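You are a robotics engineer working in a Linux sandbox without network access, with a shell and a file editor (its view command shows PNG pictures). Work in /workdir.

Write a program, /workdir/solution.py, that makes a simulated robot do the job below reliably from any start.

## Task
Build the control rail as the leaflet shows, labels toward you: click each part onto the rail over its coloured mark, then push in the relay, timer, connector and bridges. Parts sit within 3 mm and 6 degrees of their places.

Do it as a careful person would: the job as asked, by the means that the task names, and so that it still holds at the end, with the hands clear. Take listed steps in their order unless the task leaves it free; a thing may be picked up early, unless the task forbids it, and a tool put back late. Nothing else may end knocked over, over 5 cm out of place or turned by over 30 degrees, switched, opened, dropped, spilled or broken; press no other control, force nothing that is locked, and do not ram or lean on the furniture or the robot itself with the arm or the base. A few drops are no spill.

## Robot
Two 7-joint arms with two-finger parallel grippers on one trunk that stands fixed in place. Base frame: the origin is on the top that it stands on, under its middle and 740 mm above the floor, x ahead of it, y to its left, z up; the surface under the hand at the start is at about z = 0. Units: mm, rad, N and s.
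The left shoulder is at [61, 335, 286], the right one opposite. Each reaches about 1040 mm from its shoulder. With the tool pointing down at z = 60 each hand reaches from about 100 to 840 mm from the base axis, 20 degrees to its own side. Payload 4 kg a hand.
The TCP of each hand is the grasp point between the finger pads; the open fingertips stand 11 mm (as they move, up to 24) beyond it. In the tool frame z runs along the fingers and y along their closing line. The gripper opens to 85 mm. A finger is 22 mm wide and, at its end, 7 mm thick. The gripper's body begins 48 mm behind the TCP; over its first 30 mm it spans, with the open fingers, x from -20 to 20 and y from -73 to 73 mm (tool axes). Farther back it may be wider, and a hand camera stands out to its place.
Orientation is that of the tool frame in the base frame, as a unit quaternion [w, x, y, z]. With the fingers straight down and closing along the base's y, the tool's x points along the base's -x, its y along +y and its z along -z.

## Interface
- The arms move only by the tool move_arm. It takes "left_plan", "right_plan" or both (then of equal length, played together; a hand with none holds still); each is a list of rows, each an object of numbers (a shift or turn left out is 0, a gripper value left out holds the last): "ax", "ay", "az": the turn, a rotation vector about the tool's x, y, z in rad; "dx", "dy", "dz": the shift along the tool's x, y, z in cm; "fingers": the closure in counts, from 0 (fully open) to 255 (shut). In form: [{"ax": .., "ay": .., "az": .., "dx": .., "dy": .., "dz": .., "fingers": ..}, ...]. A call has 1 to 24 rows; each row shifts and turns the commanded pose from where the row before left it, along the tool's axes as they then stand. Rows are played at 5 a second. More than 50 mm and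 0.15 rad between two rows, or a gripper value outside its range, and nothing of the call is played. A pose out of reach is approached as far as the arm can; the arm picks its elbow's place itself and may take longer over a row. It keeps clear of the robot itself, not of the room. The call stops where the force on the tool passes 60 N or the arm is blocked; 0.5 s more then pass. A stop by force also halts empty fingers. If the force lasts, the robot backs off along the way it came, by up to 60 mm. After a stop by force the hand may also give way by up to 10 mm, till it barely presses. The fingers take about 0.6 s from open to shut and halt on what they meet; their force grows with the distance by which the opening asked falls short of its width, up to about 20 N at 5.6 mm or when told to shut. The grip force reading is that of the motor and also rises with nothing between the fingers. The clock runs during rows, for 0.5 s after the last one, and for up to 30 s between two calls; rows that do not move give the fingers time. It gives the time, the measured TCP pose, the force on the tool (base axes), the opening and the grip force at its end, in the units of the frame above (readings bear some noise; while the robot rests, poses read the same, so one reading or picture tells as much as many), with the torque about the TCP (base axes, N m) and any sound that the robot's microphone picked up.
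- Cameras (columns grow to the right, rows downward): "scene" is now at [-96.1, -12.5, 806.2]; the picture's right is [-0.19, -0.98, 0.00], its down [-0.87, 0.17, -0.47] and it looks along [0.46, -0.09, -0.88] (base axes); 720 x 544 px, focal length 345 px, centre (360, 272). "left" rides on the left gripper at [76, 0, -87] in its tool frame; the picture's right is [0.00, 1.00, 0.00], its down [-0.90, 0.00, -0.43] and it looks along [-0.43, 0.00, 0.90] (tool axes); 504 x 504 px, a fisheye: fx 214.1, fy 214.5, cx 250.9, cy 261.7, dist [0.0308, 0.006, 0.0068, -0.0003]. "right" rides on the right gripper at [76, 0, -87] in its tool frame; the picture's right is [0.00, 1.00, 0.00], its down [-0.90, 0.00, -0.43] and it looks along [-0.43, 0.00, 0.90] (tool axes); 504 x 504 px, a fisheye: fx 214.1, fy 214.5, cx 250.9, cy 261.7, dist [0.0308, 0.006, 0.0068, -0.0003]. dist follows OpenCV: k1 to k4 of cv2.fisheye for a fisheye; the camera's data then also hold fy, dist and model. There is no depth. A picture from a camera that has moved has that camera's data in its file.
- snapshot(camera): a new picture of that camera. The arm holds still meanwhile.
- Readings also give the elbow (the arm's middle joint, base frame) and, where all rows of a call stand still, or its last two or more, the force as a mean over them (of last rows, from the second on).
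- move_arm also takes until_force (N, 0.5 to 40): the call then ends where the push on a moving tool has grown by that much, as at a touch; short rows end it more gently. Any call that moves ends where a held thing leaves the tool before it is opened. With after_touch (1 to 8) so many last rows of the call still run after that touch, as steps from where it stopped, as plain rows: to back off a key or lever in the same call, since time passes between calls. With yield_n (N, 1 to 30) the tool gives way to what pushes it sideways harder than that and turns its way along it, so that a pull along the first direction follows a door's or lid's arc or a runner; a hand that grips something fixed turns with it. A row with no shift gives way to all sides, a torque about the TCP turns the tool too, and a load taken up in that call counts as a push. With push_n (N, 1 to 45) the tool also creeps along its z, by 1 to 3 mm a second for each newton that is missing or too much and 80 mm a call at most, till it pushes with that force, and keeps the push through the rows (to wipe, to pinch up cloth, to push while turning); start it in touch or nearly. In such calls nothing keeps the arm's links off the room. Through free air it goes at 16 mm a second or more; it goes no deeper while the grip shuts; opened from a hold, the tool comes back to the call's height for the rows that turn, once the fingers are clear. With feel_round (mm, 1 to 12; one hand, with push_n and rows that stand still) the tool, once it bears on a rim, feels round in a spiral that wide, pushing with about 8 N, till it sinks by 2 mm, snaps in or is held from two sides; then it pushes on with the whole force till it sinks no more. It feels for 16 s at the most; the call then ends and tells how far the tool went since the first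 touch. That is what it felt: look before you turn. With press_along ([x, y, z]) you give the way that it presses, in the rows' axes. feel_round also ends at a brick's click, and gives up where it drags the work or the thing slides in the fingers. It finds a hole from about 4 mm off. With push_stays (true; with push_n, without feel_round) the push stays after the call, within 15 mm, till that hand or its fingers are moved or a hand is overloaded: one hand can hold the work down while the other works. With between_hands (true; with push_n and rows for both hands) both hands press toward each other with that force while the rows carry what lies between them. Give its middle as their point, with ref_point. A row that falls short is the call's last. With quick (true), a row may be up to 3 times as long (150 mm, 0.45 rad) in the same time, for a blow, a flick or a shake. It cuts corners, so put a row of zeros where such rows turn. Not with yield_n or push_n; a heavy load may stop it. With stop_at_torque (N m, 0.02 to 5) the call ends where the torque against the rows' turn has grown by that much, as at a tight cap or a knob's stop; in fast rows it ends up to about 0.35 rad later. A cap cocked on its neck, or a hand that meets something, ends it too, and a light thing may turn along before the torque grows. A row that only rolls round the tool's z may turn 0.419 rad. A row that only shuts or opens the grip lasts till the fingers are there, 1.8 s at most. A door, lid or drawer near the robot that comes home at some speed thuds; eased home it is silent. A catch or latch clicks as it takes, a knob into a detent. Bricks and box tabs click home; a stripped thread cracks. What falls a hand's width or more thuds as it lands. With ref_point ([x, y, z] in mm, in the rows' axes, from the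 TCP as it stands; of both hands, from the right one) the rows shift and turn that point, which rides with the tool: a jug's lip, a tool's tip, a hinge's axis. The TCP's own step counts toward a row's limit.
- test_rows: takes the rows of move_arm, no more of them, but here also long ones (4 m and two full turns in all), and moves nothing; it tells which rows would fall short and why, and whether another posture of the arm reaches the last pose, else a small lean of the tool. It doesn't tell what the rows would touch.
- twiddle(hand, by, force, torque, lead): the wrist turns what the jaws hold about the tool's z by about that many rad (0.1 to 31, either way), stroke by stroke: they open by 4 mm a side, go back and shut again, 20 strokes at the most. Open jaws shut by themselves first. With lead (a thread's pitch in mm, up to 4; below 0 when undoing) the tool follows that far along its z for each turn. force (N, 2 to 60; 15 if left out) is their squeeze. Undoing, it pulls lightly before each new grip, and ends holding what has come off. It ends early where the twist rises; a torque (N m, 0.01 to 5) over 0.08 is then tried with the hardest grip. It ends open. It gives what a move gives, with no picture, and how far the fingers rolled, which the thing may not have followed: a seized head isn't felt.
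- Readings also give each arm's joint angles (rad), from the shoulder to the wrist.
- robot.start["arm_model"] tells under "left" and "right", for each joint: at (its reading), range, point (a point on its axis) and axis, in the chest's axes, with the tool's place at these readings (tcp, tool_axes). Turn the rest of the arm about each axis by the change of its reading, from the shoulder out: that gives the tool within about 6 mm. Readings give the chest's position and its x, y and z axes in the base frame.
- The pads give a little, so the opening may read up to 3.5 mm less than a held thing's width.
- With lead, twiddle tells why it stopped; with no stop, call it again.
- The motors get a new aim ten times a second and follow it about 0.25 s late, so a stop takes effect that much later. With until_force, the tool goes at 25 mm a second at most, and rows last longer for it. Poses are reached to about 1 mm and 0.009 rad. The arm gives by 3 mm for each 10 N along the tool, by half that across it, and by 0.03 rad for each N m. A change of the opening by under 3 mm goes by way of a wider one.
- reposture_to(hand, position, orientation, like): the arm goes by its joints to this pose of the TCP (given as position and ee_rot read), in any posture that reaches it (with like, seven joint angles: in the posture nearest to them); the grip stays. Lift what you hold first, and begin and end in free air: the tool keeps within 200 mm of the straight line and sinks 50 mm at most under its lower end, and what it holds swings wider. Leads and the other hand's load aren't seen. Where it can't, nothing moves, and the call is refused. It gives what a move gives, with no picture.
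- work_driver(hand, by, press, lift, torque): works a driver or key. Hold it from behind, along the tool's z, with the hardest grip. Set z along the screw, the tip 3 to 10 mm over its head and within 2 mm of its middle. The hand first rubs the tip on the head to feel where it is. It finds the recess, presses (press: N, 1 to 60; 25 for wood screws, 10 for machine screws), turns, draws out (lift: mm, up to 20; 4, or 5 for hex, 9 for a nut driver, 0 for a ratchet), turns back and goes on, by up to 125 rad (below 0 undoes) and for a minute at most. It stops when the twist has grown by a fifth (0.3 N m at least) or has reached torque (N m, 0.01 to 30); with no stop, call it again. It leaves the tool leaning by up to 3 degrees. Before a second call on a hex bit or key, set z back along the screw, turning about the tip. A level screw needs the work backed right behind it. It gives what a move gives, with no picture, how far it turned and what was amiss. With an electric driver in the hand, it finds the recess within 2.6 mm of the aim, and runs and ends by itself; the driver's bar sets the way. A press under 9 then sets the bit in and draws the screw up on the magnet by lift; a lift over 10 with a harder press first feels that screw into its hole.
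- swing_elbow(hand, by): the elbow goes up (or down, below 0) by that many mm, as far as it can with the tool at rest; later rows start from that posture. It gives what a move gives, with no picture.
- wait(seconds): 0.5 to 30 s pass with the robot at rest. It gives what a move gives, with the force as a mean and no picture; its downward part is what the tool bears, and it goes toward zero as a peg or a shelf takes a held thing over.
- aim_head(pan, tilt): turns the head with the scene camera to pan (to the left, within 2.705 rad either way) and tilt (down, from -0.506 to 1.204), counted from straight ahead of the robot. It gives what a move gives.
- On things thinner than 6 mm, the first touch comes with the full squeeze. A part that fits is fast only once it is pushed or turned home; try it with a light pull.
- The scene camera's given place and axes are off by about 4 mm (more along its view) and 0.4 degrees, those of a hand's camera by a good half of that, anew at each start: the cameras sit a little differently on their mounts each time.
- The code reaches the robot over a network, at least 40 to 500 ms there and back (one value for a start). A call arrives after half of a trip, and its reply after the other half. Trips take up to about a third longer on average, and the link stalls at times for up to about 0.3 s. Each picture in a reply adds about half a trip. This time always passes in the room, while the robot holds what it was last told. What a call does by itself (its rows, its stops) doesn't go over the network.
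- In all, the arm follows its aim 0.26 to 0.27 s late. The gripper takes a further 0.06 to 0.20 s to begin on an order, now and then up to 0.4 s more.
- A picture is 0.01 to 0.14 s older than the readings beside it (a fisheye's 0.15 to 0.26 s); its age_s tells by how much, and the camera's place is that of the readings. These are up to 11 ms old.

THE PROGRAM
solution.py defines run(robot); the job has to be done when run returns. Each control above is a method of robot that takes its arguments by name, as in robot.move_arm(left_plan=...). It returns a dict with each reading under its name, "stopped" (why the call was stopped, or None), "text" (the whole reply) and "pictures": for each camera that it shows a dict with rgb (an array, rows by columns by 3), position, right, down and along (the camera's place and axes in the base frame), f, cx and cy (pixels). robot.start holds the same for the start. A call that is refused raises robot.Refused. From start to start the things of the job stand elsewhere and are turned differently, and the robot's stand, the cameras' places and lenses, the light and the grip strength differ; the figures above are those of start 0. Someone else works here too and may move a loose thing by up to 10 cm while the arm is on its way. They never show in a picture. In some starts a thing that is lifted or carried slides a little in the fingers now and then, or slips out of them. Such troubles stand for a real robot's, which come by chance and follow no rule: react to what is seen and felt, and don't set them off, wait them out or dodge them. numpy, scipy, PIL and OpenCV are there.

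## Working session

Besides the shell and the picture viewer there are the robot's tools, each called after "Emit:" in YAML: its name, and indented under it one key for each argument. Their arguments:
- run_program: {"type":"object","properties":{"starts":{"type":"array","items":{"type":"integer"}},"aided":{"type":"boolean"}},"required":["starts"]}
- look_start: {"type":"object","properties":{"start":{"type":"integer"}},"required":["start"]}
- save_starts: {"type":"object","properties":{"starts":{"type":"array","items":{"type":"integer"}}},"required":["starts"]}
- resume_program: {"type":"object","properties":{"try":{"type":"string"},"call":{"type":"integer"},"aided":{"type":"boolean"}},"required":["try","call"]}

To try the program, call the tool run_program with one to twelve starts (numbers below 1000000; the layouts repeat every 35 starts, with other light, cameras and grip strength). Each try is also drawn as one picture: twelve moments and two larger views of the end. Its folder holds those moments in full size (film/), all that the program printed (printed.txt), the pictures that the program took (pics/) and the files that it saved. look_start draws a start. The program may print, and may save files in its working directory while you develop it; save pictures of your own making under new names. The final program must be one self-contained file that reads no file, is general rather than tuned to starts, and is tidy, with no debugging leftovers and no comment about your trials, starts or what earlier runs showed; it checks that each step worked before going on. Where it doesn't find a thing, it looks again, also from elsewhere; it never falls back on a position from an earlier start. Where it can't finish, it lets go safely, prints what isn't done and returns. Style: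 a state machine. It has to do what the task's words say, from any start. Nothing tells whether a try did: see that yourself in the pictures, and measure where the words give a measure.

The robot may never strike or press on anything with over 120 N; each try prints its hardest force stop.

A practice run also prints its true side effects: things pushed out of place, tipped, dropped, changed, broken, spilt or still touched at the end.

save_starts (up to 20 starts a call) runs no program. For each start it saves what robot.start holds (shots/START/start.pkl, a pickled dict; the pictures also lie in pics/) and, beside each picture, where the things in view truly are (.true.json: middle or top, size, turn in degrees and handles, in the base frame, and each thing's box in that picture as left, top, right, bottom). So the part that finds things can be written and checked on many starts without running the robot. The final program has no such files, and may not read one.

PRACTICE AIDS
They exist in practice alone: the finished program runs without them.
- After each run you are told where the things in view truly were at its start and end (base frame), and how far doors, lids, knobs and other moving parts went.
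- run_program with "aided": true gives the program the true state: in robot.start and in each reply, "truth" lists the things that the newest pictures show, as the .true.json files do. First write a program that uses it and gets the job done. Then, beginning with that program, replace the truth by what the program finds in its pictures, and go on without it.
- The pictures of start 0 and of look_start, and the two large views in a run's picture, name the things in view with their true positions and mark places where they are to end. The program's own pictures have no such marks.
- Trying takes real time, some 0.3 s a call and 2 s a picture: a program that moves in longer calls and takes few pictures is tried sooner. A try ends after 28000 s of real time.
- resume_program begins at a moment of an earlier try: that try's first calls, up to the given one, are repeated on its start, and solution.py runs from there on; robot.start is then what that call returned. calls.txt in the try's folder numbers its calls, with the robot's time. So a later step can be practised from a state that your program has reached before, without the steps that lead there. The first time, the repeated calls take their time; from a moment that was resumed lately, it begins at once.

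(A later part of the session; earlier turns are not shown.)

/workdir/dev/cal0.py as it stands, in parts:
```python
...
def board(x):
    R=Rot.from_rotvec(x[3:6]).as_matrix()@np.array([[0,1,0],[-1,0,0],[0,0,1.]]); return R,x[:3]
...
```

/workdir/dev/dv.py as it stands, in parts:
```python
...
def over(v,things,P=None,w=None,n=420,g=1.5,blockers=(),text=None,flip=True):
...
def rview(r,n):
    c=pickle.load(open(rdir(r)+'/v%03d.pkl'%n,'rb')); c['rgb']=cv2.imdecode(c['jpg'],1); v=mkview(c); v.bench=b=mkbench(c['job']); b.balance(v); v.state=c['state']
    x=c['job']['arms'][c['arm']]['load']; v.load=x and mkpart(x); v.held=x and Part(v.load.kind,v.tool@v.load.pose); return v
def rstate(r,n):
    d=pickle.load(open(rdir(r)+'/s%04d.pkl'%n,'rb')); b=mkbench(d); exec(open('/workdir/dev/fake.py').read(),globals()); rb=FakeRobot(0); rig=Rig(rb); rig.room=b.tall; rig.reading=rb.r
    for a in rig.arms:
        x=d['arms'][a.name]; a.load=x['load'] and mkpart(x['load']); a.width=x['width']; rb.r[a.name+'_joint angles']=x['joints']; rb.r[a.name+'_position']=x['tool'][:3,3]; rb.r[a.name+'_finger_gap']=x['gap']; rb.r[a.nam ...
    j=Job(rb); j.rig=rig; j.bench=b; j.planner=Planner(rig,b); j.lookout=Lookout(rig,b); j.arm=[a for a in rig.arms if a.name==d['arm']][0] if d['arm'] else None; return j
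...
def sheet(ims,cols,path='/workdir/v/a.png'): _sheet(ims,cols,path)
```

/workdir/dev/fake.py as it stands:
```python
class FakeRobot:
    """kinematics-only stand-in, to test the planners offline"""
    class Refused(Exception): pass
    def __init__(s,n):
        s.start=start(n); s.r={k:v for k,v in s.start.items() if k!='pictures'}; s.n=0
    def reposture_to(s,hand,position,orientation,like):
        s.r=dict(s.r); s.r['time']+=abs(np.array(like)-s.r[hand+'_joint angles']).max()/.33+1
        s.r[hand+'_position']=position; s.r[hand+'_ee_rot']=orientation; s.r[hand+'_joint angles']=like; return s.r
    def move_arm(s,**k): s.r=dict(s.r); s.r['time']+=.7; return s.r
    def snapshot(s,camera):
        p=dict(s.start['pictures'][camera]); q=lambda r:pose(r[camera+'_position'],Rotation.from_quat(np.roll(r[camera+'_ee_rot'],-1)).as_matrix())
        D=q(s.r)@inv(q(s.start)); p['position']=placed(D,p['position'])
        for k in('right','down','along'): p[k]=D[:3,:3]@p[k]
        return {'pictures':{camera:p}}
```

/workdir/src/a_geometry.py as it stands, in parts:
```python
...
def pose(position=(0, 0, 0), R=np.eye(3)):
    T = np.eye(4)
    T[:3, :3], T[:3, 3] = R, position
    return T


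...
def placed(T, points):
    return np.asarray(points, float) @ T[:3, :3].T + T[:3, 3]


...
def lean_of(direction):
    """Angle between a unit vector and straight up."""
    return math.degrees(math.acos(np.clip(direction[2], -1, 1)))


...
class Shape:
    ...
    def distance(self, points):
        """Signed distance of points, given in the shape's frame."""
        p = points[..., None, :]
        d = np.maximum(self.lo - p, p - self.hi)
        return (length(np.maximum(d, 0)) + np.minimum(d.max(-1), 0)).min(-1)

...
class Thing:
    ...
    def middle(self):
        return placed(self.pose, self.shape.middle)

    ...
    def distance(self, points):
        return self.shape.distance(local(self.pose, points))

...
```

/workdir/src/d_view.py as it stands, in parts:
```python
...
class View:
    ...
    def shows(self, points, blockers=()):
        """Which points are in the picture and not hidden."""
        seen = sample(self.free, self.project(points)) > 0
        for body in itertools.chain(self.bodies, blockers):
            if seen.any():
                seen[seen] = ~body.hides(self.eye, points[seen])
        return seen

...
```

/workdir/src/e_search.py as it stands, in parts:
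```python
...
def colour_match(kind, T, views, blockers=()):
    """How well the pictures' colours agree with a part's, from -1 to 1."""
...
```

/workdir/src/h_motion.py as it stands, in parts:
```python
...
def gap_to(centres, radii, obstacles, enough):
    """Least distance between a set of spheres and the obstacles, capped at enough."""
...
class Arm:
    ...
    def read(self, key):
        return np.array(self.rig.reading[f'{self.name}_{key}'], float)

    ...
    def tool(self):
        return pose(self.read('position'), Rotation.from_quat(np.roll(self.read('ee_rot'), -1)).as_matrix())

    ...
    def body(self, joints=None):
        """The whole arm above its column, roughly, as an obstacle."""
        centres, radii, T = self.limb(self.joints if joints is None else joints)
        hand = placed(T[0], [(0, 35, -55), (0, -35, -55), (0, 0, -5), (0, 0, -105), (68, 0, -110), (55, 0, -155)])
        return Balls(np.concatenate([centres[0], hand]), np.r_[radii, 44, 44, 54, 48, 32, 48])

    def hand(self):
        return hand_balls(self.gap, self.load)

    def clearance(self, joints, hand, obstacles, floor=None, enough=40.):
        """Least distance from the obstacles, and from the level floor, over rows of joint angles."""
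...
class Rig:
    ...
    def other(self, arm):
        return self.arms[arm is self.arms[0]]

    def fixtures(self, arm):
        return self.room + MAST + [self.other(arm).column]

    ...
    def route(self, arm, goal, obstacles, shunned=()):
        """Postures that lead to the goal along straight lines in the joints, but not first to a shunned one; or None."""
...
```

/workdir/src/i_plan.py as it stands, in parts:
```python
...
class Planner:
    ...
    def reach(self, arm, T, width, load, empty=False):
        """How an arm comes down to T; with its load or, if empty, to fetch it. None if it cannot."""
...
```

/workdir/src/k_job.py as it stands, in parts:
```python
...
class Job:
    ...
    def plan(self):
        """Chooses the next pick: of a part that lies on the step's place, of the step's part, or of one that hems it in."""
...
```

```bash
cd /workdir; sed -n 295,351p src/h_motion.py; sed -n 1,10p src/i_plan.py; cat src/b_parts.py src/c_gripper.py; cat dev/shim.py
```

```text
        if not self.go(arm, joints, fixtures + [self.other(arm).body()], T):
            raise Setback(f'the {arm.name} arm finds no way to {T[:3, 3].round()}')

    def shift(self, arm, move, turn=np.zeros(3), step=30., rest=0, gap=None, **options):
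        """Moves the tool in a straight line by a shift and a rotation vector (rad), both in base axes."""
        R = arm.tool[:3, :3]
        n = max(1, math.ceil(length(np.asarray(move, float)) / step), math.ceil(length(turn) / .12))
        twist = R.T @ turn / n
        rows = []
        for _ in range(n):
            rows.append(dict(zip(('dx', 'dy', 'dz', 'ax', 'ay', 'az'), np.r_[R.T @ move / n / 10, twist].tolist())))
            R = R @ Rotation.from_rotvec(twist).as_matrix()
        if gap is not None:
            rows[0]['fingers'] = closure(gap)
        rows += [{'dz': 0.}] * rest
        for i in range(0, len(rows), 24):
            reply = self.call('move_arm', **{f'{arm.name}_plan': rows[i:i + 24]}, **options)
            if reply['stopped']:
                break
        return reply

    def glide(self, arm, T, **options):
        """Moves the tool in a straight line to T."""
        reply = self.shift(arm, *offset(arm.tool, T), **options)
        if reply['stopped'] or length((T - arm.tool)[:3, 3]) > 8:
            raise Setback(f'the {arm.name} hand did not get to {T[:3, 3].round()}: {reply["stopped"] or "it fell short"}')

    def creep(self, arm, T, stride, **options):
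        """Glides to T in several calls, each of which makes up for the error of the one before."""
        back = (arm.tool - T)[:3, 3]
        for share in np.linspace(1, 0, 1 + math.ceil(length(back) / stride))[1:]:
            self.glide(arm, pose(back * share) @ T, **options)

    def settle(self, arm, T, tolerance):
        """Corrects the tool's pose in small steps."""
        for gain in (.75, .55, .45):
            move, turn = offset(arm.tool, T)
            if length(move) < tolerance and length(turn) < .015 * tolerance:
                break
            self.shift(arm, gain * move, gain * turn)

    def withdraw(self, arm):
        """Takes a hand up to where it can travel."""
        for step, most in ((7, 22), (20, 150), (20, 150)):
            hand, way = arm.hand(), way_out(arm.tool)
            lack = CRUISE - (placed(arm.tool, hand.centres)[:, 2] - hand.radii).min()
            if lack > 4:
                reply = self.shift(arm, way * min(lack / way[2], most), step=step, rest=most > 22)
                if reply['stopped']:
                    raise Setback(f'the {arm.name} hand was stopped on its way up: {reply["stopped"]}')

    def grip(self, arm, gap):
        return self.call('move_arm', **{f'{arm.name}_plan': [{'fingers': closure(gap)}]})

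    def rest(self, arm):
        """Lets the arm come to rest, as it has to for a picture."""
        return self.shift(arm, np.zeros(3))


# ------------------------------------------------------------------------------------- planning

STEEPEST = 62.    # the most that the tool may lean at the table
TURN_COST = 8.    # the cost of each quarter turn that is left for another pick
FACES = [np.eye(3), rot('y', 90), rot('y', -90), rot('x', 90), rot('x', -90), rot('x', 180)]
Grip = namedtuple('Grip', 'tool width span opening cost')   # tool is in the part's frame; span is the width, if askew
Reach = namedtuple('Reach', 'tool hover joints cost')       # joints is the posture at hover, clear above tool
Pick = namedtuple('Pick', 'part arm grip reach purpose cost')


# ------------------------------------------------------------------------------- the kit's parts

BOARD_TOP, RAIL_TOP, FOOT = 11.7, 19.4, 5.7
SEAT = RAIL_TOP - FOOT
TRAY_TOP, TRAY_FLOOR = 16., 4.
COLOURS = ['plain', 'dark', 'red', 'orange', 'yellow', 'green', 'teal', 'blue']


def footed(width, span, top):
    """A body on the two feet that reach round the rail."""
    return [box(width, span, FOOT, top), box(width, (18.6, span / 2), 0, FOOT), box(width, (-span / 2, -18.6), 0, FOOT)]


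def pocketed(width, span, floor, top, x, y):
    """A footed body with a pocket, x wide, between the limits y."""
    return footed(width, span, floor) + [
        box(width, (-span / 2, y[0]), floor, top), box(width, (y[1], span / 2), floor, top),
        box((-width / 2, -x / 2), y, floor, top), box((x / 2, width / 2), y, floor, top)]


def circles(xs, ys, z, radius=3.2):
    """The borders of screw heads or other round marks."""
    ring = [(radius * math.cos(a), radius * math.sin(a)) for a in np.arange(7) * np.pi / 3]
    return [((x + a[0], y + a[1], z), (x + b[0], y + b[1], z)) for x in xs for y in ys for a, b in zip(ring, ring[1:])]


class Kind:
    """A kind of part. holds are the boxes that may be gripped; to fit it, the first one is gripped along y.

    paint lists boxes within which it has another colour; lines are the borders of its prints."""

    def __init__(self, name, colour, boxes, holds, paint=(), lines=(), step=3., two_way=True):
        self.name, self.colour, self.two_way = name, colour, two_way
        self.shape = Shape(boxes, lines, step)
        self.holds = [np.array(h, float) for h in holds]
        self.paint = np.full(len(self.shape.skin), COLOURS.index(colour))
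        for other, region in paint:
            self.paint[Shape([region], step=0).distance(self.shape.skin) < 0] = COLOURS.index(other)
        self.twins = [np.eye(4), pose(R=rot('z', 180))][:1 + two_way]


def socket(name, colour):
    return Kind(name, colour, pocketed(21.8, 55.8, 20, 27.8, 16.8, (-14.9, 14.9)), [box(22, 56, 2, 28)],
                [('plain', box(16, y, 27, 29)) for y in ((-25, -19), (19, 25))], circles((-5, 5), (-22, 22), 27.8))


def terminal(name, colour, paint=(), lines=outline(4.6, 4.6, 45.8)):
    labels = [('plain', box(10, y, 30, 32)) for y in ((-25, -18.5), (18.5, 25))]
    return Kind(name, colour, footed(11.9, 51.8, 31) + [box(11.9, 36, 31, 45.8)],
                [box(12, 36, 31, 46), box(12, 52, 2, 31)], labels + list(paint), lines + circles([0], (-11.5, 11.5), 45.8))


def plug(name, colour, x, y, z, marks, lines):
    return Kind(name, colour, [box(x - .7, y - .7, .1, z - .4)], [box(x, y, 0, z)],
                [('dark', box(mx, my, z - 1, z)) for mx, my in marks], lines, step=2.)


def bridge(name, colour):
    pins = [box((x - 1.7, x + 1.7), 2.4, 1.5, 11.3) for x in (-6.2, 6.2)]
    return Kind(name, colour, [box(22.3, 8.4, 11.3, 26.7)] + pins, [box(23, 9, 11, 27), box(17, 7, 0, 27)],
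                [('plain', box(30, 30, 0, 11.2))], step=2.)


SUPPLY = Kind('power supply', 'plain', pocketed(39.6, 55.9, 47, 55.9, 24.8, (-21.5, -10.6)), [box(40, 56, 6, 56)],
              [('blue', box(34, (-4, 24), 55, 57))], outline(34, (-4, 24), 55.9), step=4., two_way=False)
TOGGLE = box(13.4, (-13.9, -7.5), 55.8, 62.3)
BREAKER = Kind('breaker', 'plain', footed(17.8, 55.9, 39.6) + [box(17.8, 35.8, 39.6, 55.8), TOGGLE],
               [box(18, 36, 40, 56), box(18, 56, 2, 40)], [('dark', box(14, (-14, -7), 56, 63))],
               circles([0], (-23, 23), 39.6), two_way=False)
BLACK_SOCKET, TEAL_SOCKET = socket('black socket', 'dark'), socket('teal socket', 'teal')
GREY, BLUE = terminal('grey terminal', 'plain'), terminal('blue terminal', 'blue')
GREEN = terminal('green terminal', 'green', [('yellow', box(13, 13, 15, 47))], outline(11.9, 13, 45.8)[::2])
END_STOP = Kind('end stop', 'dark', footed(9.7, 45.8, 21.2) + [box(9.7, 29.6, 21.2, 37.5)],
                [box(10, 30, 21, 38), box(10, 46, 2, 21)], lines=circles([0], [0], 37.5))
RELAY = plug('relay', 'orange', 16, 29, 36, [(7, 12)], outline(7, 12, 35.6))
TIMER = plug('timer', 'yellow', 16, 29, 36, [(6, 9)], circles([0], [0], 36.2, 5))
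CONNECTOR = plug('connector', 'green', 24, 10, 26, [], circles((-7.5, 0, 7.5), [0], 25.6, 1.8))
RED_BRIDGE, BLUE_BRIDGE = bridge('red bridge', 'red'), bridge('blue bridge', 'blue')
BLOCKS, BRIDGES = (RELAY, TIMER, CONNECTOR), (RED_BRIDGE, BLUE_BRIDGE)

# The leaflet's steps: the rail's parts from the left, then each plug with its hosts and its seat in them.
ON_RAIL = [SUPPLY, BREAKER, BLACK_SOCKET, TEAL_SOCKET] + 4 * [GREY] + 2 * [BLUE] + 2 * [GREEN] + [END_STOP]
PLUGS = [(RELAY, (2,), (0, 0, 20)), (TIMER, (3,), (0, 0, 20)), (CONNECTOR, (0,), (0, -16.05, 47)),
         (RED_BRIDGE, (4, 5), (0, 0, 35)), (RED_BRIDGE, (6, 7), (0, 0, 35)), (BLUE_BRIDGE, (8, 9), (0, 0, 35))]
KIT = ON_RAIL + [kind for kind, _, _ in PLUGS]
KINDS = list(dict.fromkeys(KIT))
VIVID = [kind for kind in KINDS if kind.paint.max() > 1]
WIDTHS = np.array([np.ptp(kind.holds[0][:, 0]) for kind in ON_RAIL])
MARKS = np.cumsum(WIDTHS + .4) - (WIDTHS + .4) / 2 - (WIDTHS + .4).sum() / 2


def board_shape():
    """The board with its rail, its own end stop and its marks, about the middle of the marks."""
    lines = []
    borders = [-106.1, 106.1] + [MARKS[i] - WIDTHS[i] / 2 - .2 for i in (2, 3, 4, 8, 10, 12)]
    for s in (-1, 1):
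        lines += [((u - w / 2 + 2, s * 39.45, BOARD_TOP), (u + w / 2 - 2, s * 39.45, BOARD_TOP))
                  for u, w in zip(MARKS, WIDTHS)]
        lines += [((u, s * y, BOARD_TOP), (u, s * (y + 4), BOARD_TOP)) for u in borders for y in (22, 26, 30, 34)]
    rail = [box((-131.9, 126.9), y, RAIL_TOP - 1, RAIL_TOP) for y in ((12.5, 17.55), (-17.55, -12.5))]
    stop = [box((-116.8, -107.1), 45.6, RAIL_TOP, 34.8), box((-116.8, -107.1), 29.6, 34.8, 51)]
    return Shape([box((-152.4, 146.7), 119.55, 0, BOARD_TOP)] + rail + stop, lines, 6.)


def tray_shape(pockets):
    """A tray with pockets, each given by its middle and its size."""
    holes = sorted((x - w / 2, x + w / 2, y - d / 2, y + d / 2) for x, y, w, d in pockets)
    levels = sorted({-105, 105} | {y for hole in holes for y in hole[2:]})
    boxes = [box(200, 210, 0, TRAY_FLOOR)]
    for band in zip(levels, levels[1:]):
        walls = [-100] + [x for hole in holes if hole[2] < np.mean(band) < hole[3] for x in hole[:2]] + [100]
        boxes += [box(span, band, TRAY_FLOOR, TRAY_TOP) for span in zip(walls[::2], walls[1::2])]
    return Shape(boxes, step=6.)


BOARD = board_shape()
POCKETS = [[(x, y, 13, 53) for x in (-72, -36, 0, 36) for y in (67.3, -18.5)] + [(72, 67.3, 11, 47)]
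           + [(x, -85.5, 17, 5) for x in (-60, 0, 60)],
           [(x, 44.5, w, 57) for x, w in ((-70, 41), (-12, 23), (30, 23), (69.5, 19))]
           + [(-60, -50, 17, 30), (0, -50, 17, 30), (60, -50, 25, 11)]]
TRAYS = [tray_shape(pockets) for pockets in POCKETS]


class Part(Thing):
    """A part of the kit. score is the evidence for it in the pictures, support the share of its edges that was seen."""

    def __init__(self, kind, T):
        super().__init__(kind.shape, T)
        self.kind, self.score, self.support = kind, 0., 0.
        self.step = None    # the leaflet's step in which it was fitted


# ------------------------------------------------------------------------------------- gripper

PAD_WIDTH = 22.
CAMERA = np.array([76., 0., -87.])


def tip_reach(gap):
    """How far the fingertips stand beyond the TCP at an opening."""
    return math.sqrt(57.3 ** 2 - (gap / 2 - 5.3) ** 2) - 32.7


def closure(gap):
    return int(np.clip((85.2 - gap) / .334, 0, 255))


def finger_links(gap):
    """One finger's links as (spheres' centres, radius), in the tool frame."""
    y, tip = gap / 2, tip_reach(gap)
    knuckle, root = np.array([y + 7.5, tip - 44.5]), np.array([13.2, -77.5])
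    elbow = np.array([y + 25.5, tip - 51])
    swing = math.atan2(*(knuckle - root)[::-1]) - .87
    crank = np.array([30.6, -83.5]) + 31.7 * np.array([math.cos(swing - .12), math.sin(swing - .12)])

    def link(a, b, xs, n):
        return np.array([(x, *p) for x in xs for p in np.linspace(a, b, n)])

    pad = [(x, y + dy, tip - dz) for dy in (0, 7.5) for dz in (0, 4, 9, 15, 22, 30, 38)
           for x in np.linspace(-11, 11, 7 if dz == 0 else 3)]
    return [(np.array(pad), 0.), (link((y + 9.5, tip - 10), (y + 9.5, tip - 28), (-3.5, 3.5), 4), 4.),
            (link((y + 10, tip - 32), elbow, (-6.5, 6.5), 4), 7.), (link(knuckle, root, (-12, 0, 12), 7), 7.5),
            (link(elbow, crank, (-7, 7), 5), 8.)]


PALM = [(np.array([(x, y, -86.) for x in (-18, 18) for y in (-24, 0, 24)]), 20.),
        (np.array([(x, y, -68.) for x in (-31, 31) for y in (-17, 0, 17)]), 7.), (np.array([(0, 0, -118.)]), 42.)]
BEHIND_LENS = [(np.array([(78, 0, -103.), (56, 0, -122.)]), 24.), (np.array([(58, y, -158.) for y in (-26, 0, 26)]), 23.),
               (np.array([(0, 0, -160.), (0, 0, -200.)]), 46.)]


def hand_pieces(gap):
    links = finger_links(gap)
    return links + [(p * (1, -1, 1), r) for p, r in links] + PALM


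def hand_balls(gap, load=None):
    """The gripper with its camera and with the part that it holds, in the tool frame."""
    pieces = hand_pieces(gap) + BEHIND_LENS + ([(load.corners, 0.)] if load else [])
    return Balls(np.concatenate([p for p, _ in pieces]), np.concatenate([[r] * len(p) for p, r in pieces]))


# ---- dev shim
import pickle, os, time, traceback
np.set_printoptions(precision=2,suppress=True,linewidth=200)
LOG=open('log.txt','w',buffering=1); ST=dict(n=0,v=0,state='',job=None,truth=None)
def note(r):
    return ' | '.join(l for l in r['text'].split('\n') if not l.startswith(('time','left_','right_','chest','head','left joints','right joints')))
def log(*a): print(*a,file=LOG)
class Rb:
    def __init__(s,r): s.r=r; s.start=r.start; s.Refused=r.Refused
    def __getattr__(s,k):
        def f(**kw):
            try: r=getattr(s.r,k)(**kw)
            except s.Refused as e: log('   REFUSED',k,kw.get('hand'),np.round(kw.get('position',0)),e,np.array(kw.get('like',0)),'from',ST['job'].rig.reading.get(kw.get('hand','left')+'_joint angles')); raise
            ST['n']+=1
            if r.get('truth'): ST['truth']=r['truth']
            if k!='snapshot':
                h=kw.get('hand') or ('left' if 'left_plan' in kw else 'right'); rows=kw.get(h+'_plan')
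                d='' if not rows else '%dx[%s]'%(len(rows),' '.join('%.1f'%(10*sum(x.get(c,0) for x in rows)) for c in('dx','dy','dz')))+(' f%d'%rows[0]['fingers'] if 'fingers' in rows[0] else '')
                log('   %d %.0fs'%(ST['n'],r['time']),k[:4],h[0],d,{a:b for a,b in kw.items() if a not in('hand','position','like','orientation',h+'_plan')} or '',np.array(r[h+'_position']),'F',np.array(r[h+'_force']),'g',r[h+'_finger_gap'],r[h+'_grip_force'],note(r)[:160])
            return r
        return f
def dump(t): return dict(kind=t.kind.name,pose=t.pose,score=t.score,support=t.support,step=t.step)
def state_of(j):
    b=j.bench
    return dict(table=b.table,leaflet=b.leaflet,board=b.board.pose,trays=[(TRAYS.index(t.shape),t.pose) for t in b.trays],loose=[dump(p) for p in b.loose],fitted=[dump(p) for p in b.fitted],leads=[dump(p) for p in b.leads],
        arms={a.name:dict(mount=a.mount,load=a.load and dump(a.load),seen=a.seen and dump(a.seen),width=a.width,tool=a.tool,joints=a.joints,gap=a.gap) for a in j.rig.arms},arm=j.arm and j.arm.name,lost_at=j.lost_at)
_look=Rig.look
def look(s,arm):
    v=_look(s,arm); j=ST['job']; ST['v']+=1
    log('   view',ST['v'],arm.name)
    pickle.dump(dict(jpg=cv2.imencode('.png',v.rgb)[1],given=v.given,pose=v.pose,focal=v.focal,centre=v.centre,lens=v.lens,tool=v.tool,gap=v.gap,arm=arm.name,other=v.bodies[-1].centres,other_r=v.bodies[-1].radii,truth=ST['truth'],state=ST['state'],job=state_of(j),call=ST['n']),open('v%03d.pkl'%ST['v'],'wb'))
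    return v
Rig.look=look
def load_state(j,d):
    K={k.name:k for k in KINDS}
    def mk(x):
        p=Part(K[x['kind']],x['pose']); p.score,p.support,p.step=x['score'],x['support'],x['step']; return p
    b=j.bench=Bench(d['table'],Thing(BOARD,d['board']),[Thing(TRAYS[k],T) for k,T in d['trays']],d['leaflet'])
    b.loose,b.fitted,b.leads=[[mk(x) for x in d[k]] for k in('loose','fitted','leads')]
    j.rig.room=b.tall; j.lookout,j.planner=Lookout(j.rig,b),Planner(j.rig,b); j.lost_at=d['lost_at']
    for a in j.rig.arms:
        x=d['arms'][a.name]; a.mount=x['mount']; a.load=x['load'] and mk(x['load']); a.width=x['width']; a.seen=x['seen'] and mk(x['seen'])
        if d['arm']==a.name: j.arm=a
def true_near(kind,P):
    c=[t for t in ST['truth'] or [] if t['name'].split()[-1]==kind.name.split()[-1] and 'centre' in t]
    return min(c,key=lambda t:length(np.array(t['centre'])-P),default=None)
_fl=Lookout.find_load
def fl(s,arm,view):
    r=_fl(s,arm,view); ac=unit(np.cross((0,1,0),arm.load.middle-CAMERA)); t=true_near(r.kind,arm.held.middle)
    log('   HELD',r.kind.name,ST['state'],'v',ST['v'],'across %.1f rot %.1f slip %.1f/%.1f sup %.2f'%((r.middle-arm.load.middle)@ac,np.degrees(offset(arm.load.pose,r.pose)[1][1]),slip(r,arm.load),slip(r,arm.seen) if arm.seen else -1,r.support),
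        t and 'true %s tilt %s'%((local(arm.tool,t['centre'])-arm.load.middle).round(1),t.get('tilt')))
    return r
Lookout.find_load=fl
_press=Job.press
def press(s,T):
    n=s.rig.snaps; r=_press(s,T); log('   PRESS',s.arm.load.kind.name,s.arm.name,r,'snap',s.rig.snaps-n,(s.bench.board.pose[:3,:3].T@(s.arm.tool-T)[:3,3]).round(1)); return r
Job.press=press
_verify=Job.verify
def verify(s):
    p=s.bench.fitted[-1]; a=local(s.bench.board.pose,p.pose[:3,3]); r=_verify(s); b=local(s.bench.board.pose,p.pose[:3,3]); m=MARKS[p.step] if p.step<13 else a[0]; t=true_near(p.kind,p.middle)
    log('   FIT',p.kind.name,'tool %.1f seen %.1f'%(a[0]-m,b[0]-m),t and 'true %s'%(local(p.pose,t['centre'])-p.shape.middle).round(1)); return r
verify.__name__='verify'; Job.verify=verify
RESUME=None
def run(robot):
    t0=time.process_time(); rb=Rb(robot)
    if RESUME:
        d=pickle.load(open(RESUME,'rb')); rb.start=dict(robot.start); rb.start.setdefault('arm_model',d['arm_model'])
    j=ST['job']=Job(rb); state=j.find_room
    if RESUME:
        load_state(j,d); j.lookout.field=d['field']; state=getattr(j,d['next']); ST['n']=d['call']
    while state:
        ST['state']=state.__name__
        log(state.__name__, KIT[j.step].name if j.bench and j.step<19 else '','cpu %.0f'%(time.process_time()-t0))
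        if state.__name__=='grasp':
            p=j.pick; log('   PICK',p.part.middle.round(),'up %.0f'%lean_of(p.part.pose[:3,2]),p.arm.name,p.purpose,'tip',placed(p.grip.tool,(0,0,tip_reach(p.grip.width))).round(1),'w',p.grip.width,p.grip.opening,'lean %.0f'%lean_of(-p.reach.tool[:3,2]),'cost %.1f'%p.cost,'seen %.2f %.0f'%(p.part.support,p.part.score))
        if state.__name__ in('plan','carry','hand_over','set_down','search'):
            try: pickle.dump(dict(state_of(j),next=state.__name__,call=ST['n'],arm_model=rb.start['arm_model'],field=None),open('s%04d.pkl'%ST['n'],'wb'))
            except Exception as e: log('nosave',e)
        try: state=state()
        except Setback as e: print('Setback (%s, call %d, view %d): %s'%(ST['state'],ST['n'],ST['v'],e)); log('SETBACK',e); state=j.recover
        except Exception:
            tb=traceback.format_exc(); print('BUG',ST['n'],tb[-600:]); log('BUG',tb); state=j.recover; ST['bugs']=ST.get('bugs',0)+1
            if ST['bugs']>4: break
        if RESUME and j.lookout.field is None and not any(a.load for a in j.rig.arms) and j.rig.arms[0].gap>80: j.lookout.field=_look(j.rig,j.rig.arms[0])
    print('sim %.0f s, cpu %.0f s, calls %d, views %d'%(j.rig.reading['time'],time.process_time()-t0,ST['n'],ST['v']))
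```

```bash
cd /workdir; cat dev/L; cat dev/dv.py; cat /tmp/ed.py; cat /tmp/t5.py; cat /tmp/p1.py; ls runs; df -h . | tail -1
```

```text
#!/bin/bash
# L run a b
d=/workdir/runs/$1; [ -d $d ] || d=$(ls -d /workdir/runs/$1* | tail -1)
awk -v a=$2 -v b=$3 '{ if ($1 ~ /^[0-9]+$/) n=$1; if (n>=a && n<=b) print }' $d/log.txt | sed 's/  */ /g; s/until_force/uf/; s/move //' | cut -c1-${4:-150}
import sys,glob,pickle,json,os,time
import numpy as np
np.set_printoptions(precision=2,suppress=True,linewidth=170)
sys.path.insert(0,'/workdir/dev')
import vt
from vt import sheet,gain
for f in sorted(glob.glob('/workdir/src/[a-y]_*.py')): exec(compile(open(f).read(),f,'exec'),globals())
def oldview(p,mount=np.eye(4)):
    c=vt.pk(p if p[0]=='/' else '/workdir/runs/'+p); v=View(c,mount,pose(c['tcp'],c['R']),c['gap']); v.c=c; return v
def crop(v,P,w,n=420,g=1.5):
    k=n/w; o=v.project(np.array(P,float))-w/2; M=np.float32([[k,0,-o[0]*k],[0,k,-o[1]*k]])
    im=cv2.warpAffine(v.rgb,M,(n,n),flags=cv2.INTER_CUBIC); fr=cv2.warpAffine(v.free*255,M,(n,n))>127
    im=(255*np.clip(im/255.*g,0,1)**.8).astype(np.uint8); im[~fr,2]=np.minimum(im[~fr,2].astype(int)+50,255)
    return im,(lambda uv:(uv-o)*k)
def over(v,things,P=None,w=None,n=420,g=1.5,blockers=(),text=None,flip=True):
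    if not isinstance(things,list): things=[things]
    if P is None: P=things[0].middle
    if w is None: w=2.5*things[0].shape.radius*v.focal[0]/length(P-v.eye)
    im,f=crop(v,P,w,n,g)
    for k,t in enumerate(things):
        i,px,nn=v.edges_of(t.shape,t.pose,list(blockers)+[o for o in things if o is not t])
        for p in f(px): cv2.circle(im,tuple(int(x*16) for x in p),14,[(255,0,255),(0,255,255),(0,255,0)][k%3],-1,cv2.LINE_AA,4)
    if flip and v.lens is not None: im=np.ascontiguousarray(im[::-1,::-1])
    if text: cv2.putText(im,text,(3,14),0,.45,(255,255,0),1,cv2.LINE_AA)
    return im
def truths(s):
    T={}
    for c in ['scene','left','right']:
        for t in json.load(open(f'/workdir/shots/{s%35}/pics/000_{c}.true.json'))['things']: T[(t['name'],tuple(t['centre']))]=t
    return list(T.values())
def start(s): return pickle.load(open('/workdir/shots/%d/start.pkl'%s,'rb'))
def mkview(c,mount=None):
    g=c['given']; p=dict(rgb=c['rgb'],position=g[:3,3],right=g[:3,0],down=g[:3,1],along=g[:3,2],f=c['focal'][0],fy=c['focal'][1],cx=c['centre'][0],cy=c['centre'][1],dist=c['lens'],model='fisheye')
    cols=[chain_of_balls((60,y,0),(60,y,285.7),51.,18.) for y in (330,-330)]
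    v=View(p,inv(g)@c['pose'] if mount is None else mount,c['tool'],c['gap'],MAST+cols+[Balls(c['other'],c['other_r'])]); v.name=c['arm']; v.truth=c.get('truth'); v.c=c; return v
def dataset(s):
    d='/workdir/data/%s/'%s; V=[mkview(pickle.load(open(f,'rb'))) for f in sorted(glob.glob(d+'v*.pkl'))]
    room=pickle.load(open(d+'room.pkl','rb')); T={}
    for v in V:
        for t in v.truth or []: T.setdefault((t['name'],tuple(np.round(np.array(t['centre'])/3))),t)
    return V,room,list(T.values())
LAY=sorted(int(x) for x in os.listdir('/workdir/data'))
def rect(v,T,w,h,res,z=0):
    P=placed(T,grid(np.arange(-w/2,w/2,res)+res/2,np.arange(-h/2,h/2,res)+res/2,z)); px=v.project(P).astype(np.float32)
    return np.ascontiguousarray(cv2.remap(v.rgb,px[...,0],px[...,1],cv2.INTER_CUBIC).transpose(1,0,2)[::-1])
def nearest(V,P,n=3):
    P=np.array(P,float); c=[v for v in V if v.shows(P+np.array([[0,0,0],[15,15,0],[-15,15,0],[15,-15,0],[-15,-15,0.]])).all()]
    return sorted(c,key=lambda v:length(v.eye-P)+length((v.eye-P)[:2]))[:n]
NAMES={'power supply':SUPPLY,'circuit breaker':BREAKER,'black relay socket':BLACK_SOCKET,'teal timer socket':TEAL_SOCKET,'grey rail terminal':GREY,'blue rail terminal':BLUE,'green rail terminal':GREEN,'end stop':END_STOP,'orange relay':RELAY,'yellow timer':TIMER,'green connector':CONNECTOR,'red bridge':RED_BRIDGE,'blue bridge':BLUE_BRIDGE}
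def true_part(t):
    k=NAMES.get(t['name'])
    if k is None: return None
    R=rot('z',t['yaw'])
    if t['tilt']>5: R=R@(rot('x',90) if k in BRIDGES else rot('y',90))
    return Part(k,pose(t['centre'],R)@pose((0,0,-t['size'][2]/2)))
def bench_of(s):
    V,room,T=dataset(s)
    if 'trays3' not in room:
        t0=time.time(); tr=fit_trays(room['trays'],V); room['trays3']=[(TRAYS.index(t.shape),t.pose) for t in tr]; pickle.dump(room,open('/workdir/data/%d/room.pkl'%s,'wb'))
        print(s,[(TRAYS.index(t.shape),(t.pose-room['board_right'])[:2,3].round(1),round(heading(t.pose[:3,1]),1)) for t in tr],'%.1f'%(time.time()-t0))
    b=Bench(room['table'],Thing(BOARD,room['board_right']),[Thing(TRAYS[k],t) for k,t in room['trays3']],room['leaflet'])
    for v in V: b.balance(v)
    return b,V,T
def match(p,T):
    c=[(length(np.array(t['centre'])-p.middle),t) for t in T if NAMES.get(t['name']) is p.kind]
    if not c: return 'new'
    d,t=min(c,key=lambda x:x[0]); q=true_part(t)
    a=min(angle_of(inv(q.pose)@p.pose@w) for w in p.kind.twins)
    return 'FALSE' if d>12 else 'ok' if d<2.5 and a<5 else 'off %.1f %.0f'%(d,a)
BY={k.name:k for k in KINDS}
def mkpart(x):
    p=Part(BY[x['kind']],x['pose']); p.score,p.support,p.step=x['score'],x['support'],x.get('step'); return p
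def mkbench(d):
    b=Bench(d['table'],Thing(BOARD,d['board']),[Thing(TRAYS[k],T) for k,T in d['trays']],d['leaflet'])
    b.loose,b.fitted,b.leads=[[mkpart(x) for x in d[k]] for k in('loose','fitted','leads')]; return b
def rdir(r): return r if '/' in str(r) else sorted(glob.glob('/workdir/runs/%s*'%r))[-1]
def rview(r,n):
    c=pickle.load(open(rdir(r)+'/v%03d.pkl'%n,'rb')); c['rgb']=cv2.imdecode(c['jpg'],1); v=mkview(c); v.bench=b=mkbench(c['job']); b.balance(v); v.state=c['state']
    x=c['job']['arms'][c['arm']]['load']; v.load=x and mkpart(x); v.held=x and Part(v.load.kind,v.tool@v.load.pose); return v
def rstate(r,n):
    d=pickle.load(open(rdir(r)+'/s%04d.pkl'%n,'rb')); b=mkbench(d); exec(open('/workdir/dev/fake.py').read(),globals()); rb=FakeRobot(0); rig=Rig(rb); rig.room=b.tall; rig.reading=rb.r
    for a in rig.arms:
        x=d['arms'][a.name]; a.load=x['load'] and mkpart(x['load']); a.width=x['width']; rb.r[a.name+'_joint angles']=x['joints']; rb.r[a.name+'_position']=x['tool'][:3,3]; rb.r[a.name+'_finger_gap']=x['gap']; rb.r[a.name+'_ee_rot']=np.roll(Rotation.from_matrix(x['tool'][:3,:3]).as_quat(),1)
    j=Job(rb); j.rig=rig; j.bench=b; j.planner=Planner(rig,b); j.lookout=Lookout(rig,b); j.arm=[a for a in rig.arms if a.name==d['arm']][0] if d['arm'] else None; return j
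_sheet=sheet
def sheet(ims,cols,path='/workdir/v/a.png'): _sheet(ims,cols,path)
def sub(f,a,b,n=1):
    f='/workdir/src/'+f if '/' not in f else f
    t=open(f).read(); assert t.count(a)==n,(f,a[:60],t.count(a)); open(f,'w').write(t.replace(a,b))
exec(open('/workdir/dev/dv.py').read())
def topview(j,extra=(),n=560):
    b=j.bench; im=np.full((n*3//5+40,n,3),255,np.uint8); k=n/1500
    f=lambda p:(int((750-p[1])*k),int((760-p[0])*k))
    (x0,x1),(y0,y1)=b.table; cv2.rectangle(im,f((x0,y0)),f((x1,y1)),(0,0,0),1)
    for t in b.fixed+b.loose+b.leads+[b.tall[1]]:
        h=cv2.convexHull(np.array([f(p) for p in placed(t.pose,t.shape.corners)])); cv2.polylines(im,[h],True,(0,0,255) if t in b.loose else (255,0,255) if t in b.leads else (0,120,0),1)
    for y in (330,-330,0): cv2.circle(im,f((60 if y else 0,y)),int(51*k),(0,0,0),1)
    for i,p in enumerate(extra): cv2.putText(im,str(i),(f(p)[0]-3,f(p)[1]+3),0,.35,(255,0,0),1)
    return im
if __name__=='__main__':
  ims=[]
  for r,n in (('012_start12',163),('012_start16',None)):
    fs=sorted(glob.glob(f'/workdir/runs/{r}/s0*.pkl')); 
    n=n or [int(f[-8:-4]) for f in fs if pickle.load(open(f,'rb'))['next']=='plan'][5]
    j=rstate('/workdir/runs/'+r,n); p=[q for q in j.bench.loose if q.kind is SUPPLY][0]; fe=j.planner.fetchers(SUPPLY,j.goal); print(r,n,p.middle,lean_of(p.pose[:3,2]),[a.name for a in fe],len(j.bench.loose))
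    for a in j.rig.arms: sp=j.planner.free_spots(a,fe,p); print(a.name,np.array(sp)[:,:2].astype(int).tolist()); ims.append(topview(j,sp))
    for k in j.planner.weigh(p,j.planner.picks_to_set_down(p,j.goal),12): 
        th=j.planner.setting_down(k.arm,Part(p.kind,inv(k.grip.tool)),k.grip.width,j.goal,p); print('  ',k.arm.name,'%.1f %.1f %.1f'%(k.grip.cost,k.reach.cost,th.cost),k.grip.width,'lean %.0f'%lean_of(-k.reach.tool[:3,2]),'->',th.tool[:3,3].round(),'%.0f'%lean_of(-th.tool[:3,2]),'up %.0f'%lean_of((th.tool@inv(k.grip.tool))[:3,2]))
  sheet(ims,2)
exec(open('/workdir/dev/dv.py').read()); exec(open('/workdir/dev/fake.py').read())
BY={k.name:k for k in KINDS}
def goal_of(b,i):
    if i<13: return b.board.pose@pose((MARKS[i],0,SEAT))
    k,h,seat=PLUGS[i-13]; return b.board.pose@pose((np.mean([MARKS[j] for j in h]),0,SEAT))@pose(seat)
for s in list(map(int,sys.argv[1:])) or LAY:
    b,V,T=bench_of(s); del V
    b.loose=[Part(BY[p[0]],p[1]) for p in pickle.load(open('/workdir/data/%d/parts.pkl'%s,'rb'))]
    rig=Rig(FakeRobot(s)); rig.room=b.tall; pl=Planner(rig,b); T0=time.time(); out=[]
    for i,k in enumerate(KIT):
        for n in range(4):
            t0=time.time(); g=goal_of(b,i); p=pl.pick([q for q in b.loose if q.kind is k],g)
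            if not p: print(s,k.name,'NO PLAN',[(q.middle.round(),round(lean_of(q.pose[:3,2]))) for q in b.loose if q.kind is k]); break
            tip=placed(p.grip.tool,(0,0,tip_reach(p.grip.width)))
            if len(sys.argv)==2 or (n and p.purpose=='set_down') or p.cost>7: print(s,'%-14s'%k.name,p.part.middle.round(),'up %.0f'%lean_of(p.part.pose[:3,2]),p.arm.name,p.purpose,'tip',tip.round(1),'w',p.grip.width,p.grip.opening,'lean %.0f'%lean_of(-p.reach.tool[:3,2]),'cost %.1f %.1f %.1f'%(p.grip.cost,p.reach.cost,p.cost),'%.1fs'%(time.time()-t0))
            b.loose.remove(p.part)
            if p.purpose!='set_down': break
            load=Part(k,inv(p.grip.tool)); r=pl.setting_down(p.arm,load,p.grip.width,g); P=r.tool@load.pose; b.loose.append(Part(k,pose(P[:3,3]*(1,1,0)+UP*resting(k,P[:3,:3])[2,3],P[:3,:3])))
            out.append(k.name[:5])
        b.fitted.append(Part(k,g))
    print(s,'total %.0fs'%(time.time()-T0),out)
003_start2
004_start0
005_start0
006_start0
007_start0
007_start35
008_start0
008_start140
008_start175
008_start35
008_start70
009_start0
009_start2
009_start30
010_start10
010_start13
010_start19
010_start21
010_start22
010_start23
010_start26
010_start27
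010_start3
010_start31
010_start5
010_start8
011_start0
012_start1
012_start11
012_start12
012_start14
012_start15
012_start16
012_start17
012_start18
012_start4
012_start6
012_start7
012_start9
013_start1
014_start6
015_start1
016_start1
017_start1
018_start1
019_start1
/dev/vda        252G  3.4G   78G   5% /
```

```bash
cd /workdir; cat > /tmp/c6.py <<'E'
exec(open('/workdir/dev/dv.py').read())
ims=[]
for n in (62,68):
    v=rview('/workdir/runs/012_start6',n); b=v.bench; p=[q for q in b.loose if q.kind is TEAL_SOCKET][0]
    print(n,v.state,p.middle,lean_of(p.pose[:3,2]),p.support,p.score,v.tool[:3,3],v.eye)
    ims.append(over(v,p,w=260))
    others = [t for t in b.fixed + b.loose if t is not p and t.distance(p.middle[None])[0] < 130]
    T,s=fit(p.shape,p.pose,[v],others,ON_PLANE,(4,2.5)); skin=placed(T,p.shape.skin)
    print(s,gap_to(skin, np.zeros(len(skin)), b.fixed + MAST + b.tall, skin[:, 2].min()),colour_match(p.kind,T,[v],others), v.shows(placed(T,p.shape.skin)).mean())
sheet(ims,2)
E
python /tmp/c6.py; grep -n "SETBACK\|REFUSED" runs/012_start14/log.txt | cut -c1-220 | head -20
```

```text
62 approach [41.27 66.44 10.9 ] 90.0 0.6651384075834466 392.30734296497724 [ 40.7  75.7 112.2] [ 48.43  24.12 216.38]
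0.5574888529698864 -3.267974476167467 0.9999999658996618 0.8762376237623762
68 approach [41.44 66.48 10.9 ] 90.0 0.6387619858042228 364.0778940308115 [ 45.5  78.  109.9] [ 65.53 151.94 196.98]
0.5935356585693765 -3.8869954439147776 0.928850337974142 0.8762376237623762
154:SETBACK the right arm finds no way to [ 497. -320.  110.]
158:SETBACK the right arm finds no way to [ 497. -320.  110.]
162:SETBACK the right arm finds no way to [ 497. -320.  110.]
166:SETBACK the right arm finds no way to [ 497. -320.  110.]
170:SETBACK the right arm finds no way to [ 493. -318.  110.]
174:SETBACK the right arm finds no way to [ 493. -318.  110.]
178:SETBACK the right arm finds no way to [ 493. -318.  110.]
182:SETBACK the right arm finds no way to [ 493. -318.  110.]
186:SETBACK the right arm finds no way to [ 497. -320.  110.]
190:SETBACK the right arm finds no way to [ 497. -320.  110.]
194:SETBACK the right arm finds no way to [ 493. -318.  110.]
198:SETBACK the right arm finds no way to [ 493. -318.  110.]
202:SETBACK the right arm finds no way to [ 497. -320.  110.]
206:SETBACK the right arm finds no way to [ 497. -320.  110.]
210:SETBACK the right arm finds no way to [ 493. -318.  110.]
```

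View /workdir/v/a.png

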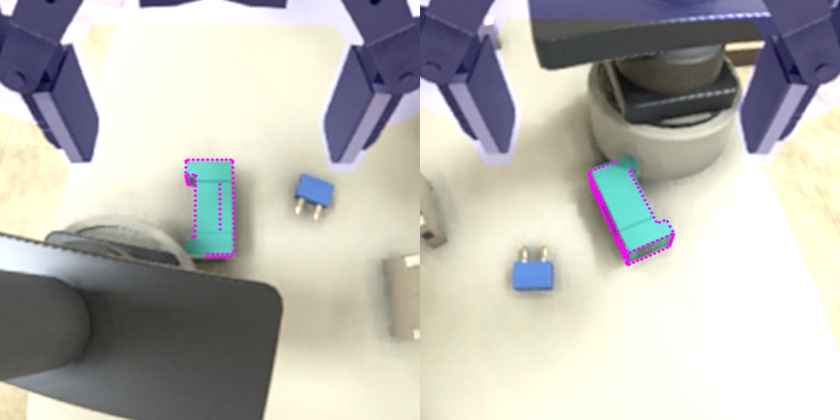

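```bash
cd /workdir; sed -n 130,156p runs/012_start14/log.txt | cut -c1-200; ls runs/012_start14/s*.pkl | tail -3; cat dev/fake.py; cat > /tmp/c14.py <<'E'
exec(open('/workdir/dev/dv.py').read())
r='/workdir/runs/012_start14'; n=int(sorted(glob.glob(r+'/s0*.pkl'))[-1][-8:-4]); j=rstate(r,n)
for a in j.rig.arms: print(a.name,a.joints,a.tool[:3,3],a.gap)
print(j.bench.table,j.bench.leaflet[:3,3], j.bench.board.middle)
j.plan(); p=j.pick; print(p.arm.name,p.purpose,p.reach.joints,p.reach.hover[:3,3])
a=p.arm; rig=j.rig; fx=rig.fixtures(a); o=rig.other(a)
print('free route',rig.route(a,p.reach.joints,fx)); print('with other',rig.route(a,p.reach.joints,fx+[o.body()]))
for q in (a.joints,p.reach.joints): print([round(a.clearance(q,a.hand(),[x],None),1) for x in fx+[o.body()]],a.clearance(q,a.hand(),[],CRUISE-15))
E
python /tmp/c14.py
```

```text
   view 28 left
   HELD power supply insert v 28 across -1.3 rot -0.2 slip 1.3/0.9 sup 0.62 true [-0.5  0.6 -0.5] tilt 0
   115 210s move l 1x[-4.1 1.9 5.9]  [309.4 112.5  79.2] F [-0.5 -1.5 -1.4] g 55.7 30.4 
   116 212s move l 4x[0.0 0.0 0.0]  [309.2 112.5  79.1] F [ 0.9 -2.2 -2.3] g 55.7 30.2 
   117 213s move l 3x[-0.8 -0.3 2.0]  [308.9 112.5  77.3] F [ 0.1 -2.6  0.5] g 55.7 30.9 
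   118 214s move l 3x[0.0 -0.0 2.0]  [308.7 112.6  75.9] F [-0.1 -4.9  0.8] g 55.7 30.5 
   119 215s move l 3x[-0.0 -0.0 2.0]  [308.7 112.6  72.8] F [-0.4 -3.4 -0.8] g 55.7 31.1 
   120 216s move l 3x[-0.7 -0.6 2.0]  [308.8 112.4  70.9] F [ 0.4 -4.5 -0.6] g 55.7 30.1 
   121 218s move l 3x[0.0 0.0 2.0]  [309.  112.4  69.5] F [ 0.8 -4.2  1. ] g 55.7 30.6 
   122 219s move l 3x[0.0 0.0 2.0]  [309.6 112.7  67. ] F [ 0.3 -4.5  0.8] g 55.7 30.7 
   123 220s move l 3x[0.0 0.0 2.0]  [309.7 112.1  65.9] F [ 1.1 -2.9  3.4] g 55.7 31.0 heard: snap
   124 221s move l 1x[0.1 -0.0 -2.2]  [309.7 112.1  65.9] F [ 1.7 -6.2 -1.6] g 55.7 30.3 
   PRESS power supply left True snap 1 [1.6 0.1 0.1]
release power supply cpu 20
   125 222s move l 1x[0.0 0.0 0.0] f70  [309.7 112.1  65.8] F [ 0.2  0.3 -0.7] g 62.5 0.0 
   126 224s move l 4x[-0.1 0.0 -22.0]  [310.  113.9  87.9] F [ 0.2 -0.4 -0.8] g 62.5 0.1 
   127 225s move l 3x[-0.1 0.0 -29.7]  [310.7 114.3 117.5] F [ 0.   0.1 -0.5] g 62.5 0.0 
   128 226s move l 1x[0.0 0.0 0.0] f0  [310.4 114.3 117.4] F [ 0.3  0.9 -0.5] g 85.2 0.0 
verify breaker cpu 20
   view 29 left
   FIT power supply tool 1.6 seen -0.2 true [0.7 0.5 0.3]
plan breaker cpu 20
approach breaker cpu 20
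   130 229s repo l   [420.4 329.6 290.8] F [-0.3  0.1  0.2] g 85.2 0.0 
SETBACK the right arm finds no way to [ 497. -320.  110.]
recover breaker cpu 21
plan breaker cpu 21
runs/012_start14/s0106.pkl
runs/012_start14/s0129.pkl
runs/012_start14/s0130.pkl
class FakeRobot:
    """kinematics-only stand-in, to test the planners offline"""
    class Refused(Exception): pass
    def __init__(s,n):
        s.start=start(n); s.r={k:v for k,v in s.start.items() if k!='pictures'}; s.n=0
    def reposture_to(s,hand,position,orientation,like):
        s.r=dict(s.r); s.r['time']+=abs(np.array(like)-s.r[hand+'_joint angles']).max()/.33+1
        s.r[hand+'_position']=position; s.r[hand+'_ee_rot']=orientation; s.r[hand+'_joint angles']=like; return s.r
    def move_arm(s,**k): s.r=dict(s.r); s.r['time']+=.7; return s.r
    def snapshot(s,camera):
        p=dict(s.start['pictures'][camera]); q=lambda r:pose(r[camera+'_position'],Rotation.from_quat(np.roll(r[camera+'_ee_rot'],-1)).as_matrix())
        D=q(s.r)@inv(q(s.start)); p['position']=placed(D,p['position'])
        for k in('right','down','along'): p[k]=D[:3,:3]@p[k]
        return {'pictures':{camera:p}}
left [ 0.04  0.15  0.04  1.75 -0.01  1.24  0.85] [420.4 329.6 290.8] 85.0
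right [ 2.3   0.16 -0.11  1.74  0.02  1.24  0.  ] [-205.8  -86.1  290.4] 85.0
[[ -66.    738.  ]
 [-601.99  646.01]] [503.73  18.01   0.  ] [309.6   28.89  25.5 ]
right carry [ 0.02  0.55 -0.    1.83  0.    0.77  2.64] [ 497.4  -320.37  109.88]
free route None
with other None
[40.0, 40.0, 40.0, 40.0, 36.8, 40.0, 40.0, 40.0] 40.0
[40.0, 40.0, 40.0, 40.0, 40.0, 40.0, 40.0, 40.0] 14.999999977594769
```

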